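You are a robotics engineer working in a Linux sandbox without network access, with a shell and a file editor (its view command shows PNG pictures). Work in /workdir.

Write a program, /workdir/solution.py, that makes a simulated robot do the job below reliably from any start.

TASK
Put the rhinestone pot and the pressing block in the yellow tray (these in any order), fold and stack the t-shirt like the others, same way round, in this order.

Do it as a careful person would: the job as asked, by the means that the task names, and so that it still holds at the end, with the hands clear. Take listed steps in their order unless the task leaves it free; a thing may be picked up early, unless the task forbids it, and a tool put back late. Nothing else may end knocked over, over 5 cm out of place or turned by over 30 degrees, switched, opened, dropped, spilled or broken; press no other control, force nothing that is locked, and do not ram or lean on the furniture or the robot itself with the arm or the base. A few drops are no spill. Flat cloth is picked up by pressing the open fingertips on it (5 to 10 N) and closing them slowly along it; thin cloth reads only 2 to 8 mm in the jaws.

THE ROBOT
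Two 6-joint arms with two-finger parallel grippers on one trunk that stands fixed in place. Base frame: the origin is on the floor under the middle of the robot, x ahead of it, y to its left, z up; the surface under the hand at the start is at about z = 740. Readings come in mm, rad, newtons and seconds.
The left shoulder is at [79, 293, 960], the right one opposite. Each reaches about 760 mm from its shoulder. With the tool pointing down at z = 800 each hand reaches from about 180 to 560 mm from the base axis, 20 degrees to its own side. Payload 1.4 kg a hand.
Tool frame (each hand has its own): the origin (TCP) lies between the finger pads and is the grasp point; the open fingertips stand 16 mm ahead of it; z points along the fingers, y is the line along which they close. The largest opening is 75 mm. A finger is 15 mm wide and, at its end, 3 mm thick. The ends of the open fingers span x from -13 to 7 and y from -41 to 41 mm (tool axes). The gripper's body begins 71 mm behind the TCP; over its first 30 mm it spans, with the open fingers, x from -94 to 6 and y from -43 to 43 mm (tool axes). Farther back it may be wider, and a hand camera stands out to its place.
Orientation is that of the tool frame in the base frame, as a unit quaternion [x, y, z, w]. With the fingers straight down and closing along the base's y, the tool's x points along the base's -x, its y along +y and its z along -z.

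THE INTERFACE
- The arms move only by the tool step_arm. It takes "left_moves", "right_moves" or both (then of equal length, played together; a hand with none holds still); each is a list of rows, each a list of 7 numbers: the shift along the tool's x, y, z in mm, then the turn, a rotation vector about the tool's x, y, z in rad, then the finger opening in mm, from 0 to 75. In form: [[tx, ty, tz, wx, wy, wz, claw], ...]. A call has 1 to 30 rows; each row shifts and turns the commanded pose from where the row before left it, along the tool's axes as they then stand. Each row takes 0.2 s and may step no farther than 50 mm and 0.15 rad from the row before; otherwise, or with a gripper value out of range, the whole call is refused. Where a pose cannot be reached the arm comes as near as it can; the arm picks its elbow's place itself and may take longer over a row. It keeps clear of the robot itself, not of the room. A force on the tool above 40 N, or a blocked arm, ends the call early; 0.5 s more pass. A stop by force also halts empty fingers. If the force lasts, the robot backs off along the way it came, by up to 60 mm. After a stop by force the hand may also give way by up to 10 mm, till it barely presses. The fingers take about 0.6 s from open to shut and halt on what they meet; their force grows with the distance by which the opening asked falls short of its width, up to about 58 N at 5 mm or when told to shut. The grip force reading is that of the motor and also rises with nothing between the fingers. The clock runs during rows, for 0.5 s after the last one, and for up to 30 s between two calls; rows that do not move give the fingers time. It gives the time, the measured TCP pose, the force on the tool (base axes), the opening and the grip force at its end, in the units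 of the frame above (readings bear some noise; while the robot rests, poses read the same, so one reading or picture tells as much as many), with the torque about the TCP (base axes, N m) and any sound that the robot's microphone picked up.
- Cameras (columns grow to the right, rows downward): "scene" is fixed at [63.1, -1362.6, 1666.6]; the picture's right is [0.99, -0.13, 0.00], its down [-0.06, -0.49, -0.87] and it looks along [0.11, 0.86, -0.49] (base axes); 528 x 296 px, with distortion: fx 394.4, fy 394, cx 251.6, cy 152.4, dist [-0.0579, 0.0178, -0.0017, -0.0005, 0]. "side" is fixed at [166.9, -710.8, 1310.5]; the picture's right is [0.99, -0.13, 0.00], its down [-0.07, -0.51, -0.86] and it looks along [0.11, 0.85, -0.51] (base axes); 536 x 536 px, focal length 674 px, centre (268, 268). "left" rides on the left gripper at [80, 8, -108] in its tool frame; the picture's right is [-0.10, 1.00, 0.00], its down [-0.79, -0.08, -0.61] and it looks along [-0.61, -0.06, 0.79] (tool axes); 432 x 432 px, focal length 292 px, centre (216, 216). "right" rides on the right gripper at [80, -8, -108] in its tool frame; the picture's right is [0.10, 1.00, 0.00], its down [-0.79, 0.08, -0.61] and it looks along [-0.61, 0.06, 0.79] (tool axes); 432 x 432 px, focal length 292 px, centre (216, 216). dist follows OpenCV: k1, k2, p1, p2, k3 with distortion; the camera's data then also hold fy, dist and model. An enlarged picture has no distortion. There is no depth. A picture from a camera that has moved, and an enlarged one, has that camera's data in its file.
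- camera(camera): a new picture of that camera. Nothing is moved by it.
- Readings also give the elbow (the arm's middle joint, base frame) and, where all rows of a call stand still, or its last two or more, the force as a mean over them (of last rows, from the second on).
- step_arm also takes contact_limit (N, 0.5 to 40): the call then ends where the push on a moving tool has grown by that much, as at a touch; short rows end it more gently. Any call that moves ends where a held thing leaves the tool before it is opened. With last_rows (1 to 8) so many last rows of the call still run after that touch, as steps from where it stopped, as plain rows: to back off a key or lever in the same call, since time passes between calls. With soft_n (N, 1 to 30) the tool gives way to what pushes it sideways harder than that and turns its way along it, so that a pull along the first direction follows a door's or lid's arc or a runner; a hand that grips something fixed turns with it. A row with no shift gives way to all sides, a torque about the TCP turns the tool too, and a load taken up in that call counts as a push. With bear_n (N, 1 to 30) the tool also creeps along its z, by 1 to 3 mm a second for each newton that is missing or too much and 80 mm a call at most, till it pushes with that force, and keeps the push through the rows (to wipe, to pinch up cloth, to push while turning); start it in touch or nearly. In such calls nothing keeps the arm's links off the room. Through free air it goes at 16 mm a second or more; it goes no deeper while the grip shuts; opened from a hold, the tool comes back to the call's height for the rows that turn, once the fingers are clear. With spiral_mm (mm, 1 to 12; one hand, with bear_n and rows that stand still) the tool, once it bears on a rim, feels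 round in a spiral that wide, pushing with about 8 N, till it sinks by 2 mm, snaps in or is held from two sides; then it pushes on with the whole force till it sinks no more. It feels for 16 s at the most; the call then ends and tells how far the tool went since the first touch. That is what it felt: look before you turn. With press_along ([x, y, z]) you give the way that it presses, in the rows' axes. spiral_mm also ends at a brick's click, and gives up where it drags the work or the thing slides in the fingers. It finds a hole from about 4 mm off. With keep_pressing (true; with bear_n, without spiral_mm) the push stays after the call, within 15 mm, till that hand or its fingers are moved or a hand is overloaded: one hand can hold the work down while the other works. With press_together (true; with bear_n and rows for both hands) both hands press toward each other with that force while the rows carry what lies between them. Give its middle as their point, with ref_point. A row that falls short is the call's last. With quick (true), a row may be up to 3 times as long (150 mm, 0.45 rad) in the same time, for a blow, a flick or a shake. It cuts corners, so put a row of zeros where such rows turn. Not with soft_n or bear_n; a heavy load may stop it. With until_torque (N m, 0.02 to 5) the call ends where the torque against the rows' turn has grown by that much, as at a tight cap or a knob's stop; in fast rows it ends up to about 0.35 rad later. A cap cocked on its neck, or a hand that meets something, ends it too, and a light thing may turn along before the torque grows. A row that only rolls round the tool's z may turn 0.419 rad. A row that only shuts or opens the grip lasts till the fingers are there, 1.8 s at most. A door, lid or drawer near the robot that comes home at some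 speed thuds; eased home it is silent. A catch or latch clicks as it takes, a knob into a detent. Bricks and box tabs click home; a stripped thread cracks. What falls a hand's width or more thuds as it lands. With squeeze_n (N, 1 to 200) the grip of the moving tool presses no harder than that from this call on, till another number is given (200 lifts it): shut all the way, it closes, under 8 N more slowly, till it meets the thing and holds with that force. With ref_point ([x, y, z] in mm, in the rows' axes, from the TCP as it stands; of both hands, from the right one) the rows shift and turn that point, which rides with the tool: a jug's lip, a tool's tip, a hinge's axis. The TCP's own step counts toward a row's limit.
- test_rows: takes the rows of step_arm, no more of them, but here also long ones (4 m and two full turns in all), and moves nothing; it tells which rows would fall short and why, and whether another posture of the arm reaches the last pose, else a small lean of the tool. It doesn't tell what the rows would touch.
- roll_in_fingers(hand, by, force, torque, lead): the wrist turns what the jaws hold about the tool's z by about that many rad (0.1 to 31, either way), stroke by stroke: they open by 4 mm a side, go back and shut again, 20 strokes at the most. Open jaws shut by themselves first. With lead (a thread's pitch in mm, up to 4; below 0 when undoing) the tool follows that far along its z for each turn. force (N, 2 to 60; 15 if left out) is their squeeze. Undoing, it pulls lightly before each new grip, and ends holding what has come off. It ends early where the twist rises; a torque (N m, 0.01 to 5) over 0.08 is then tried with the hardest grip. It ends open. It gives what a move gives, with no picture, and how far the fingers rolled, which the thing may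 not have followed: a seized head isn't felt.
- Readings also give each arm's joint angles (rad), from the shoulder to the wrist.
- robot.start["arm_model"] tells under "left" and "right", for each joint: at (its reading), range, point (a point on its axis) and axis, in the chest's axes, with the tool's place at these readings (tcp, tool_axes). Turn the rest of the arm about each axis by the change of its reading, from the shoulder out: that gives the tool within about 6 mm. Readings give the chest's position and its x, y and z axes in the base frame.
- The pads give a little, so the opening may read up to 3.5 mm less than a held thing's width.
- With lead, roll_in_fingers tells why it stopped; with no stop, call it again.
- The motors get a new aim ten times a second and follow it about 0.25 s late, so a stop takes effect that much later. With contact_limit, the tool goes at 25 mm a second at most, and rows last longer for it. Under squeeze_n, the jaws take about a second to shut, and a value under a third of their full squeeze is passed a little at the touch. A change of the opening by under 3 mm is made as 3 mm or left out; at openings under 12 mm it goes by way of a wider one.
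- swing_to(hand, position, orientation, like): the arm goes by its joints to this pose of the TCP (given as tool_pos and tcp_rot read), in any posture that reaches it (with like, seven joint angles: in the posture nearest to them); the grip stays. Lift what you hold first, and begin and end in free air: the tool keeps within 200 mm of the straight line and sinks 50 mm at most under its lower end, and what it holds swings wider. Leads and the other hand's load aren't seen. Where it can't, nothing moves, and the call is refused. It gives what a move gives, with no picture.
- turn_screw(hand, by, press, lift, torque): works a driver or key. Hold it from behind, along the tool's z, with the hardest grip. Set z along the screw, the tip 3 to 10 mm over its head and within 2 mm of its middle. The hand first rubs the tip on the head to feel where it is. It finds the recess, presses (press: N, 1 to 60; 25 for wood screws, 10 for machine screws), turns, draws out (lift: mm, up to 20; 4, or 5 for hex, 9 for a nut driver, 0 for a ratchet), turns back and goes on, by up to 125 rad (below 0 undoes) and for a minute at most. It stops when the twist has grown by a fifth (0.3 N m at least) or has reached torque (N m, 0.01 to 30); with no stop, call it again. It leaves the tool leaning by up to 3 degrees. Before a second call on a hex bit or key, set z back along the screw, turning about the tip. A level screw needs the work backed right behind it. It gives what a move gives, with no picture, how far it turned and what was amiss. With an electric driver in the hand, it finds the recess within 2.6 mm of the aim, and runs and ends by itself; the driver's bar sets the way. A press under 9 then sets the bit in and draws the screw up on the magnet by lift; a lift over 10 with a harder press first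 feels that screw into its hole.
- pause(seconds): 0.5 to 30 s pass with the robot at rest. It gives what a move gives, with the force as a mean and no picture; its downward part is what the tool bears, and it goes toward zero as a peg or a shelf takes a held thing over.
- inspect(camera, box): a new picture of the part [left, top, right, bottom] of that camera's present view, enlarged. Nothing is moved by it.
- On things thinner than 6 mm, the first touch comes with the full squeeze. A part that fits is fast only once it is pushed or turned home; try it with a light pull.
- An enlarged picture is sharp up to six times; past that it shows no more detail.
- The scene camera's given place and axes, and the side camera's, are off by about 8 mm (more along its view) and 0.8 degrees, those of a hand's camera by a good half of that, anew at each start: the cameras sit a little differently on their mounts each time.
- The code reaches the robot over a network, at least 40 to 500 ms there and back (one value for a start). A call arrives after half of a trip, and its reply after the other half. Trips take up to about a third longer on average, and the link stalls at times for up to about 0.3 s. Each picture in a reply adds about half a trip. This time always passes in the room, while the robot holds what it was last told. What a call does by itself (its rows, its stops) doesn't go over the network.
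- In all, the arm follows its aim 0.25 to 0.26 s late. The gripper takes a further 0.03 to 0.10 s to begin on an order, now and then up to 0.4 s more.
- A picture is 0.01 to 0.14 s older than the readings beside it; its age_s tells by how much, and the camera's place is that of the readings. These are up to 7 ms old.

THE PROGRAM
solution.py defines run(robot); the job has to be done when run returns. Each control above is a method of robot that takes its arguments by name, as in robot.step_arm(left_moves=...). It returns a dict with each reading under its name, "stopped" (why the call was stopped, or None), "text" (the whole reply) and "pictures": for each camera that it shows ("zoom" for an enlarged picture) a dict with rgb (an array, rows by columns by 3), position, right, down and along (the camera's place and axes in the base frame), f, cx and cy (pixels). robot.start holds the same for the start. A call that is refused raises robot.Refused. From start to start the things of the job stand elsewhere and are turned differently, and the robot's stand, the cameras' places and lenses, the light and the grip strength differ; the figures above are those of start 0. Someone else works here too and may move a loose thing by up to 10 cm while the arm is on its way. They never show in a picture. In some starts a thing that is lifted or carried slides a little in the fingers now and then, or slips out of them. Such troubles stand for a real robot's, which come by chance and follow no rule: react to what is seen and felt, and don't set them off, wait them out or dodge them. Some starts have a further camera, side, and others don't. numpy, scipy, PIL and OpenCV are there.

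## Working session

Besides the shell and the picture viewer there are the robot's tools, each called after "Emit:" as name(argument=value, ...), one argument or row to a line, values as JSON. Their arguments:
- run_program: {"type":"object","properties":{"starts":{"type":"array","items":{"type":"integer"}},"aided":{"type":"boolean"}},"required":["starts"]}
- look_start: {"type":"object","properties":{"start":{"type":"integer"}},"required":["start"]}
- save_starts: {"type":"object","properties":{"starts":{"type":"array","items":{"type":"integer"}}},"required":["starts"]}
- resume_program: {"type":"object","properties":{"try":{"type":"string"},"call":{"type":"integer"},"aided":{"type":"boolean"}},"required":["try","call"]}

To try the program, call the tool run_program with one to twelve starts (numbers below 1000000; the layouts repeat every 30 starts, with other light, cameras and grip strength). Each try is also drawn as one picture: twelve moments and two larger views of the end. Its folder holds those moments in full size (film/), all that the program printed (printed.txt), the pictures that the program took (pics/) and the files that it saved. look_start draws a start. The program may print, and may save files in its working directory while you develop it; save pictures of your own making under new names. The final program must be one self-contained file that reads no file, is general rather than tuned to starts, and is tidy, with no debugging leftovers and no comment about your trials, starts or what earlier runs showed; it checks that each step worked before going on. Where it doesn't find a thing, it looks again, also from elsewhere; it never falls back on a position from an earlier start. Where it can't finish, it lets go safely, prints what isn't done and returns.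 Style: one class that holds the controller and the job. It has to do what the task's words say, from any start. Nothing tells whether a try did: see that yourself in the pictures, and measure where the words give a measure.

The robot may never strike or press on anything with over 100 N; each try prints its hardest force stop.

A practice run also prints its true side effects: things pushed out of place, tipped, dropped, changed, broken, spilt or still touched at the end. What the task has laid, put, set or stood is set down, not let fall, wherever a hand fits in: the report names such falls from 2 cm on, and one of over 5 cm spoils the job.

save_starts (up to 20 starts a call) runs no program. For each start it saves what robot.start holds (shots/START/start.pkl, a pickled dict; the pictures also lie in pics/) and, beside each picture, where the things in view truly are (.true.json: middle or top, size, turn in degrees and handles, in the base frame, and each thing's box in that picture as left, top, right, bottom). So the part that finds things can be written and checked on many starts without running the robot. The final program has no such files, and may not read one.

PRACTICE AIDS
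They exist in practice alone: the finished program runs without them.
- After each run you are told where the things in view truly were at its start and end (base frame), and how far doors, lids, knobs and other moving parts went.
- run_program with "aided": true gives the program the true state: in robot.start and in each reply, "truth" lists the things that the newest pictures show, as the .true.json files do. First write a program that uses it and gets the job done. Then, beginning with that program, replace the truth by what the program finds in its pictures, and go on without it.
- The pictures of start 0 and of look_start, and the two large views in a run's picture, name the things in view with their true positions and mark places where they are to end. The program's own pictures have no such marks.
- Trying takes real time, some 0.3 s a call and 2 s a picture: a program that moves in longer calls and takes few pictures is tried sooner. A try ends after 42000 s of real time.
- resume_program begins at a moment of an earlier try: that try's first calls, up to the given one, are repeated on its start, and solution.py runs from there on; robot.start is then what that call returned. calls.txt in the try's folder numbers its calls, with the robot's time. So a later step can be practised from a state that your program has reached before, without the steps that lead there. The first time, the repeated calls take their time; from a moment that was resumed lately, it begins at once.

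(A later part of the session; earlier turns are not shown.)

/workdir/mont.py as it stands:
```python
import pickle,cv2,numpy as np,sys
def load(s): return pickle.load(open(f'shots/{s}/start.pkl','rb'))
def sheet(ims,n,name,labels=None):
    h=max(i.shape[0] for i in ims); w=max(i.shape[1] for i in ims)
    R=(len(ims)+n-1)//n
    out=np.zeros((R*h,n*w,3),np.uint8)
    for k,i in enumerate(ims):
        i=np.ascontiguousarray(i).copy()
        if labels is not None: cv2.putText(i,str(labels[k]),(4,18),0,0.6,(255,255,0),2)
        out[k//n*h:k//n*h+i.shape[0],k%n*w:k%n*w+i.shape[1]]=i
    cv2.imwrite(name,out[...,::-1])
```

Emit:
run_program(
  starts=[30,32,33,36,37,38,41,44,45,46,47,50],
  aided=true,
)

```text
start 30: the program ran to its end; ended at 514 s after 251 calls; force stops 0; side effects: none; picture: runs/019_start30/film.png
truly, at the start (base frame, mm): rhinestone pot middle [247.0, 198.0, 756.0], turned -102.0 degrees; yellow tray top [487.0, 168.0, 744.0], turned -90.0 degrees; pressing block middle [283.0, 103.0, 753.0], turned 147.0 degrees; teal t-shirt middle [443.0, -170.0, 742.0], its own corners (two of the hem, then the upper outer ends) [[212.0, -337.0, 742.0], [212.0, -4.0, 742.0], [558.0, 82.0, 743.0], [558.0, -422.0, 743.0]], the middle of its top edge [646.0, -170.0, 742.0], 100% lying open; yellow tray middle [487.0, 168.0, 752.0], turned -90.0 degrees
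truly, at the end (base frame, mm): rhinestone pot middle [530.0, 166.0, 760.0], turned -42.0 degrees; yellow tray top [487.0, 168.0, 744.0], turned -90.0 degrees; pressing block middle [466.0, 172.0, 757.0], turned 179.0 degrees; teal t-shirt middle [440.0, -624.0, 803.0], its own corners (two of the hem, then the upper outer ends) [[442.0, -471.0, 775.0], [519.0, -560.0, 786.0], [407.0, -672.0, 839.0], [442.0, -654.0, 804.0]], the middle of its top edge [523.0, -644.0, 806.0], 26% lying open; folded teal t-shirt middle [428.0, -592.0, 771.0], turned -61.0 degrees; folded teal t-shirt middle [437.0, -590.0, 750.0], turned -62.0 degrees; yellow tray middle [487.0, 168.0, 752.0], turned -90.0 degrees
Not done: folding and stacking the t-shirt (the t-shirt hangs over the edge of the pile).

start 32: the program ran to its end; ended at 481 s after 235 calls; force stops 0; side effects: none; picture: runs/019_start32/film.png
truly, at the start (base frame, mm): rhinestone pot middle [457.0, 309.0, 756.0], turned -174.0 degrees; yellow tray top [587.0, 218.0, 744.0], turned -90.0 degrees; pressing block middle [384.0, 151.0, 753.0], turned 147.0 degrees; teal t-shirt middle [543.0, -120.0, 742.0], its own corners (two of the hem, then the upper outer ends) [[312.0, -287.0, 742.0], [312.0, 46.0, 742.0], [658.0, 132.0, 743.0], [658.0, -372.0, 743.0]], the middle of its top edge [746.0, -120.0, 742.0], 100% lying open; yellow tray middle [587.0, 218.0, 752.0], turned -90.0 degrees
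truly, at the end (base frame, mm): rhinestone pot middle [630.0, 228.0, 760.0], turned -172.0 degrees; yellow tray top [587.0, 220.0, 744.0], turned -90.0 degrees; pressing block middle [559.0, 216.0, 757.0], turned 178.0 degrees; teal t-shirt middle [494.0, -541.0, 799.0], its own corners (two of the hem, then the upper outer ends) [[443.0, -604.0, 742.0], [594.0, -561.0, 796.0], [527.0, -465.0, 788.0], [489.0, -571.0, 803.0]], the middle of its top edge [610.0, -543.0, 783.0], 24% lying open; folded teal t-shirt middle [490.0, -520.0, 771.0], turned -97.0 degrees; folded teal t-shirt middle [500.0, -528.0, 750.0], turned -99.0 degrees; yellow tray middle [587.0, 220.0, 752.0], turned -90.0 degrees

start 33: the program ran to its end; ended at 144 s after 91 calls; force stops 0; side effects: none; picture: runs/019_start33/film.png
truly, at the start (base frame, mm): rhinestone pot middle [350.0, 287.0, 756.0], turned -122.0 degrees; yellow tray top [487.0, 318.0, 744.0], turned -90.0 degrees; pressing block middle [293.0, 425.0, 753.0], turned -49.0 degrees; teal t-shirt middle [443.0, -20.0, 742.0], its own corners (two of the hem, then the upper outer ends) [[212.0, -187.0, 742.0], [212.0, 146.0, 742.0], [558.0, 232.0, 743.0], [558.0, -272.0, 743.0]], the middle of its top edge [646.0, -20.0, 742.0], 100% lying open; yellow tray middle [487.0, 318.0, 752.0], turned -90.0 degrees
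truly, at the end (base frame, mm): rhinestone pot middle [533.0, 319.0, 760.0], turned -119.0 degrees; yellow tray top [487.0, 318.0, 744.0], turned -90.0 degrees; pressing block middle [457.0, 322.0, 757.0], turned 1.0 degrees; teal t-shirt middle [443.0, -20.0, 742.0], its own corners (two of the hem, then the upper outer ends) [[212.0, -187.0, 742.0], [212.0, 146.0, 742.0], [558.0, 232.0, 743.0], [558.0, -272.0, 743.0]], the middle of its top edge [646.0, -20.0, 742.0], 100% lying open; yellow tray middle [487.0, 318.0, 752.0], turned -90.0 degrees; folded teal t-shirt middle [509.0, -414.0, 771.0], turned -96.0 degrees; folded teal t-shirt middle [518.0, -428.0, 750.0], turned -99.0 degrees
Not done: putting the pot and the block in the tray; folding and stacking the t-shirt (an arm's way is blocked).

start 36: the program ran to its end; ended at 446 s after 223 calls; force stops 0; side effects: tee pile was pushed out of place; picture: runs/019_start36/film.png
truly, at the start (base frame, mm): rhinestone pot middle [507.0, 419.0, 756.0], turned -152.0 degrees; yellow tray top [587.0, 268.0, 744.0], turned -90.0 degrees; pressing block middle [425.0, 195.0, 753.0], turned -82.0 degrees; teal t-shirt middle [543.0, -70.0, 742.0], its own corners (two of the hem, then the upper outer ends) [[312.0, -237.0, 742.0], [312.0, 96.0, 742.0], [658.0, 182.0, 743.0], [658.0, -322.0, 743.0]], the middle of its top edge [746.0, -70.0, 742.0], 100% lying open; yellow tray middle [587.0, 268.0, 752.0], turned -90.0 degrees
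truly, at the end (base frame, mm): rhinestone pot middle [631.0, 268.0, 760.0], turned -152.0 degrees; yellow tray top [587.0, 268.0, 744.0], turned -90.0 degrees; pressing block middle [557.0, 267.0, 757.0], turned -1.0 degrees; teal t-shirt middle [460.0, -465.0, 797.0], its own corners (two of the hem, then the upper outer ends) [[576.0, -433.0, 775.0], [551.0, -445.0, 798.0], [457.0, -413.0, 813.0], [478.0, -513.0, 793.0]], the middle of its top edge [531.0, -455.0, 804.0], 22% lying open; folded teal t-shirt middle [421.0, -468.0, 771.0], turned -79.0 degrees; folded teal t-shirt middle [434.0, -460.0, 750.0], turned -80.0 degrees; yellow tray middle [587.0, 268.0, 752.0], turned -90.0 degrees

start 37: the program ran to its end; ended at 497 s after 246 calls; force stops 1, the hardest at 40 N; side effects: none; picture: runs/019_start37/film.png
truly, at the start (base frame, mm): rhinestone pot middle [365.0, 263.0, 756.0], turned 100.0 degrees; yellow tray top [587.0, 168.0, 744.0], turned -90.0 degrees; pressing block middle [417.0, 172.0, 753.0], turned 12.0 degrees; teal t-shirt middle [543.0, -170.0, 742.0], its own corners (two of the hem, then the upper outer ends) [[312.0, -337.0, 742.0], [312.0, -4.0, 742.0], [658.0, 82.0, 743.0], [658.0, -422.0, 743.0]], the middle of its top edge [746.0, -170.0, 742.0], 100% lying open; yellow tray middle [587.0, 168.0, 752.0], turned -90.0 degrees
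truly, at the end (base frame, mm): rhinestone pot middle [627.0, 173.0, 760.0], turned 101.0 degrees; yellow tray top [587.0, 168.0, 744.0], turned -90.0 degrees; pressing block middle [559.0, 168.0, 757.0], turned -1.0 degrees; teal t-shirt middle [498.0, -572.0, 803.0], its own corners (two of the hem, then the upper outer ends) [[500.0, -669.0, 780.0], [587.0, -528.0, 815.0], [470.0, -512.0, 796.0], [524.0, -595.0, 819.0]], the middle of its top edge [573.0, -523.0, 801.0], 21% lying open; folded teal t-shirt middle [481.0, -560.0, 771.0], turned -55.0 degrees; folded teal t-shirt middle [488.0, -557.0, 750.0], turned -56.0 degrees; yellow tray middle [587.0, 168.0, 752.0], turned -90.0 degrees
Not done: folding and stacking the t-shirt (the pile is not back in its place).

start 38: the program ran to its end; ended at 439 s after 225 calls; force stops 0; side effects: none; picture: runs/019_start38/film.png
truly, at the start (base frame, mm): rhinestone pot middle [320.0, 276.0, 756.0], turned 80.0 degrees; yellow tray top [537.0, 268.0, 744.0], turned -90.0 degrees; pressing block middle [296.0, 143.0, 753.0], turned -69.0 degrees; teal t-shirt middle [493.0, -70.0, 742.0], its own corners (two of the hem, then the upper outer ends) [[262.0, -237.0, 742.0], [262.0, 96.0, 742.0], [608.0, 182.0, 743.0], [608.0, -322.0, 743.0]], the middle of its top edge [696.0, -70.0, 742.0], 100% lying open; yellow tray middle [537.0, 268.0, 752.0], turned -90.0 degrees
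truly, at the end (base frame, mm): rhinestone pot middle [579.0, 268.0, 760.0], turned 80.0 degrees; yellow tray top [537.0, 268.0, 744.0], turned -90.0 degrees; pressing block middle [513.0, 266.0, 757.0], turned 1.0 degrees; teal t-shirt middle [531.0, -473.0, 798.0], its own corners (two of the hem, then the upper outer ends) [[616.0, -428.0, 799.0], [628.0, -447.0, 802.0], [517.0, -406.0, 804.0], [557.0, -513.0, 790.0]], the middle of its top edge [610.0, -465.0, 797.0], 22% lying open; folded teal t-shirt middle [504.0, -478.0, 771.0], turned -71.0 degrees; folded teal t-shirt middle [516.0, -472.0, 750.0], turned -72.0 degrees; yellow tray middle [537.0, 268.0, 752.0], turned -90.0 degrees

start 41: the program ran to its end; ended at 464 s after 208 calls; force stops 0; side effects: none; picture: runs/019_start41/film.png
truly, at the start (base frame, mm): rhinestone pot middle [362.0, 352.0, 756.0], turned 91.0 degrees; yellow tray top [522.0, 317.0, 744.0], turned -93.0 degrees; pressing block middle [364.0, 262.0, 753.0], turned -109.0 degrees; teal t-shirt middle [543.0, -70.0, 742.0], its own corners (two of the hem, then the upper outer ends) [[312.0, -237.0, 742.0], [312.0, 96.0, 742.0], [658.0, 182.0, 743.0], [658.0, -322.0, 743.0]], the middle of its top edge [746.0, -70.0, 742.0], 100% lying open; yellow tray middle [522.0, 317.0, 752.0], turned -93.0 degrees
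truly, at the end (base frame, mm): rhinestone pot middle [571.0, 318.0, 760.0], turned 90.0 degrees; yellow tray top [522.0, 317.0, 744.0], turned -93.0 degrees; pressing block middle [493.0, 321.0, 757.0], turned 176.0 degrees; teal t-shirt middle [472.0, -420.0, 800.0], its own corners (two of the hem, then the upper outer ends) [[580.0, -397.0, 784.0], [384.0, -351.0, 742.0], [501.0, -393.0, 805.0], [479.0, -425.0, 783.0]], the middle of its top edge [583.0, -432.0, 782.0], 23% lying open; folded teal t-shirt middle [472.0, -445.0, 771.0], turned -83.0 degrees; folded teal t-shirt middle [483.0, -437.0, 750.0], turned -85.0 degrees; yellow tray middle [522.0, 317.0, 752.0], turned -93.0 degrees

start 44: the program ran to its end; ended at 503 s after 230 calls; force stops 0; side effects: none; picture: runs/019_start44/film.png
truly, at the start (base frame, mm): rhinestone pot middle [304.0, 172.0, 756.0], turned -69.0 degrees; yellow tray top [537.0, 218.0, 744.0], turned -90.0 degrees; pressing block middle [410.0, 109.0, 753.0], turned -154.0 degrees; teal t-shirt middle [493.0, -120.0, 742.0], its own corners (two of the hem, then the upper outer ends) [[262.0, -287.0, 742.0], [262.0, 46.0, 742.0], [608.0, 132.0, 743.0], [608.0, -372.0, 743.0]], the middle of its top edge [696.0, -120.0, 742.0], 100% lying open; yellow tray middle [537.0, 218.0, 752.0], turned -90.0 degrees
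truly, at the end (base frame, mm): rhinestone pot middle [579.0, 217.0, 760.0], turned -100.0 degrees; yellow tray top [537.0, 218.0, 744.0], turned -90.0 degrees; pressing block middle [503.0, 220.0, 757.0], turned 179.0 degrees; teal t-shirt middle [441.0, -492.0, 790.0], its own corners (two of the hem, then the upper outer ends) [[358.0, -387.0, 762.0], [439.0, -392.0, 747.0], [467.0, -496.0, 807.0], [434.0, -420.0, 800.0]], the middle of its top edge [558.0, -481.0, 783.0], 29% lying open; folded teal t-shirt middle [454.0, -517.0, 771.0], turned -74.0 degrees; folded teal t-shirt middle [464.0, -511.0, 750.0], turned -75.0 degrees; yellow tray middle [537.0, 218.0, 752.0], turned -90.0 degrees
Not done: folding and stacking the t-shirt (the pile is not back in its place).

start 45: the program ran to its end; ended at 453 s after 224 calls; force stops 0; side effects: none; picture: runs/019_start45/film.png
truly, at the start (base frame, mm): rhinestone pot middle [402.0, 287.0, 756.0], turned 21.0 degrees; yellow tray top [587.0, 218.0, 744.0], turned -90.0 degrees; pressing block middle [359.0, 146.0, 753.0], turned 17.0 degrees; teal t-shirt middle [543.0, -120.0, 742.0], its own corners (two of the hem, then the upper outer ends) [[312.0, -287.0, 742.0], [312.0, 46.0, 742.0], [658.0, 132.0, 743.0], [658.0, -372.0, 743.0]], the middle of its top edge [746.0, -120.0, 742.0], 100% lying open; yellow tray middle [587.0, 218.0, 752.0], turned -90.0 degrees
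truly, at the end (base frame, mm): rhinestone pot middle [630.0, 224.0, 760.0], turned 23.0 degrees; yellow tray top [587.0, 218.0, 744.0], turned -90.0 degrees; pressing block middle [557.0, 218.0, 757.0], turned -1.0 degrees; teal t-shirt middle [499.0, -499.0, 797.0], its own corners (two of the hem, then the upper outer ends) [[622.0, -474.0, 787.0], [604.0, -524.0, 801.0], [506.0, -428.0, 805.0], [471.0, -521.0, 793.0]], the middle of its top edge [579.0, -501.0, 799.0], 25% lying open; folded teal t-shirt middle [490.0, -499.0, 771.0], turned -92.0 degrees; folded teal t-shirt middle [502.0, -502.0, 750.0], turned -93.0 degrees; yellow tray middle [587.0, 218.0, 752.0], turned -90.0 degrees

start 46: the program ran to its end; ended at 436 s after 226 calls; force stops 0; side effects: none; picture: runs/019_start46/film.png
truly, at the start (base frame, mm): rhinestone pot middle [349.0, 362.0, 756.0], turned 116.0 degrees; yellow tray top [587.0, 268.0, 744.0], turned -90.0 degrees; pressing block middle [416.0, 182.0, 753.0], turned -94.0 degrees; teal t-shirt middle [543.0, -70.0, 742.0], its own corners (two of the hem, then the upper outer ends) [[312.0, -237.0, 742.0], [312.0, 96.0, 742.0], [658.0, 182.0, 743.0], [658.0, -322.0, 743.0]], the middle of its top edge [746.0, -70.0, 742.0], 100% lying open; yellow tray middle [587.0, 268.0, 752.0], turned -90.0 degrees
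truly, at the end (base frame, mm): rhinestone pot middle [625.0, 272.0, 760.0], turned 117.0 degrees; yellow tray top [587.0, 268.0, 744.0], turned -90.0 degrees; pressing block middle [559.0, 266.0, 757.0], turned 180.0 degrees; teal t-shirt middle [534.0, -483.0, 802.0], its own corners (two of the hem, then the upper outer ends) [[534.0, -472.0, 783.0], [637.0, -478.0, 796.0], [553.0, -413.0, 813.0], [541.0, -538.0, 800.0]], the middle of its top edge [628.0, -505.0, 807.0], 20% lying open; folded teal t-shirt middle [513.0, -466.0, 771.0], turned -96.0 degrees; folded teal t-shirt middle [524.0, -473.0, 750.0], turned -98.0 degrees; yellow tray middle [587.0, 268.0, 752.0], turned -90.0 degrees
Not done: folding and stacking the t-shirt (the t-shirt hangs over the edge of the pile).

start 47: the program ran to its end; ended at 428 s after 210 calls; force stops 0; side effects: none; picture: runs/019_start47/film.png
truly, at the start (base frame, mm): rhinestone pot middle [428.0, 280.0, 756.0], turned -94.0 degrees; yellow tray top [587.0, 268.0, 744.0], turned -90.0 degrees; pressing block middle [364.0, 197.0, 753.0], turned 127.0 degrees; teal t-shirt middle [543.0, -70.0, 742.0], its own corners (two of the hem, then the upper outer ends) [[312.0, -237.0, 742.0], [312.0, 96.0, 742.0], [658.0, 182.0, 743.0], [658.0, -322.0, 743.0]], the middle of its top edge [746.0, -70.0, 742.0], 100% lying open; yellow tray middle [587.0, 268.0, 752.0], turned -90.0 degrees
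truly, at the end (base frame, mm): rhinestone pot middle [633.0, 269.0, 760.0], turned -94.0 degrees; yellow tray top [587.0, 268.0, 744.0], turned -90.0 degrees; pressing block middle [562.0, 267.0, 757.0], turned -179.0 degrees; teal t-shirt middle [448.0, -461.0, 805.0], its own corners (two of the hem, then the upper outer ends) [[483.0, -481.0, 786.0], [521.0, -490.0, 783.0], [493.0, -401.0, 787.0], [472.0, -517.0, 796.0]], the middle of its top edge [568.0, -442.0, 788.0], 22% lying open; folded teal t-shirt middle [441.0, -446.0, 771.0], turned -89.0 degrees; folded teal t-shirt middle [453.0, -446.0, 750.0], turned -91.0 degrees; yellow tray middle [587.0, 268.0, 752.0], turned -90.0 degrees

start 50: the program ran to its end; ended at 494 s after 236 calls; force stops 0; side effects: none; picture: runs/019_start50/film.png
truly, at the start (base frame, mm): rhinestone pot middle [283.0, 136.0, 756.0], turned 86.0 degrees; yellow tray top [487.0, 168.0, 744.0], turned -90.0 degrees; pressing block middle [257.0, 46.0, 753.0], turned -79.0 degrees; teal t-shirt middle [443.0, -170.0, 742.0], its own corners (two of the hem, then the upper outer ends) [[212.0, -337.0, 742.0], [212.0, -4.0, 742.0], [558.0, 82.0, 743.0], [558.0, -422.0, 743.0]], the middle of its top edge [646.0, -170.0, 742.0], 100% lying open; yellow tray middle [487.0, 168.0, 752.0], turned -90.0 degrees; folded teal t-shirt middle [373.0, -548.0, 771.0], turned -69.0 degrees; folded teal t-shirt middle [386.0, -550.0, 750.0], turned -72.0 degrees
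truly, at the end (base frame, mm): rhinestone pot middle [534.0, 168.0, 760.0], turned 56.0 degrees; yellow tray top [487.0, 168.0, 744.0], turned -90.0 degrees; pressing block middle [459.0, 166.0, 757.0], turned -1.0 degrees; teal t-shirt middle [400.0, -538.0, 800.0], its own corners (two of the hem, then the upper outer ends) [[419.0, -464.0, 800.0], [464.0, -429.0, 784.0], [377.0, -537.0, 832.0], [449.0, -538.0, 791.0]], the middle of its top edge [480.0, -530.0, 804.0], 24% lying open; folded teal t-shirt middle [378.0, -522.0, 771.0], turned -52.0 degrees; folded teal t-shirt middle [385.0, -519.0, 750.0], turned -54.0 degrees; yellow tray middle [487.0, 168.0, 752.0], turned -90.0 degrees
Not done: folding and stacking the t-shirt (the t-shirt hangs over the edge of the pile).
```

```bash
cd /workdir && python st.py 019 260 6 'scan:-1,pack:0,stack:0' 2>&1 | tail -3; grep -E "TROUBLE|MISSED|REFOLD|FAULT" runs/019_*/log.txt | sed 's/runs.019_//; s/.log.txt: *//' | cut -c1-200
```

```text
start32MISSED ['left']
start33TROUBLE ['the left forearm leant on something, up to 45 N', 'hardest press of base, trunk or arm so far: 41 N', 'stops so far: 1', 'stopped in row 7 (left hand): the arm was blocked (forearm on
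start33TROUBLE ['the left forearm leant on something, up to 38 N', 'hardest press of base, trunk or arm so far: 41 N', 'stops so far: 2', 'stopped in row 4 (left hand): the arm was blocked (forearm on
start33TROUBLE ['the left forearm leant on something, up to 47 N', 'hardest press of base, trunk or arm so far: 47 N', 'stops so far: 3', 'stopped in row 5 (left hand): the arm was blocked (forearm on
start36MISSED ['right']
start37TROUBLE ['stopped in row 2 (right hand): the held thing left the tool; the commanded pose is now the measured one']
start37MISSED ['right']
start37TROUBLE ['stops so far: 1, the hardest at 40 N', 'stopped in row 12 (right hand): the force on the tool passed its limit at 40 N (the readings are from after the stop); the commanded pose is no
start45MISSED ['right']
start46MISSED ['right']
```

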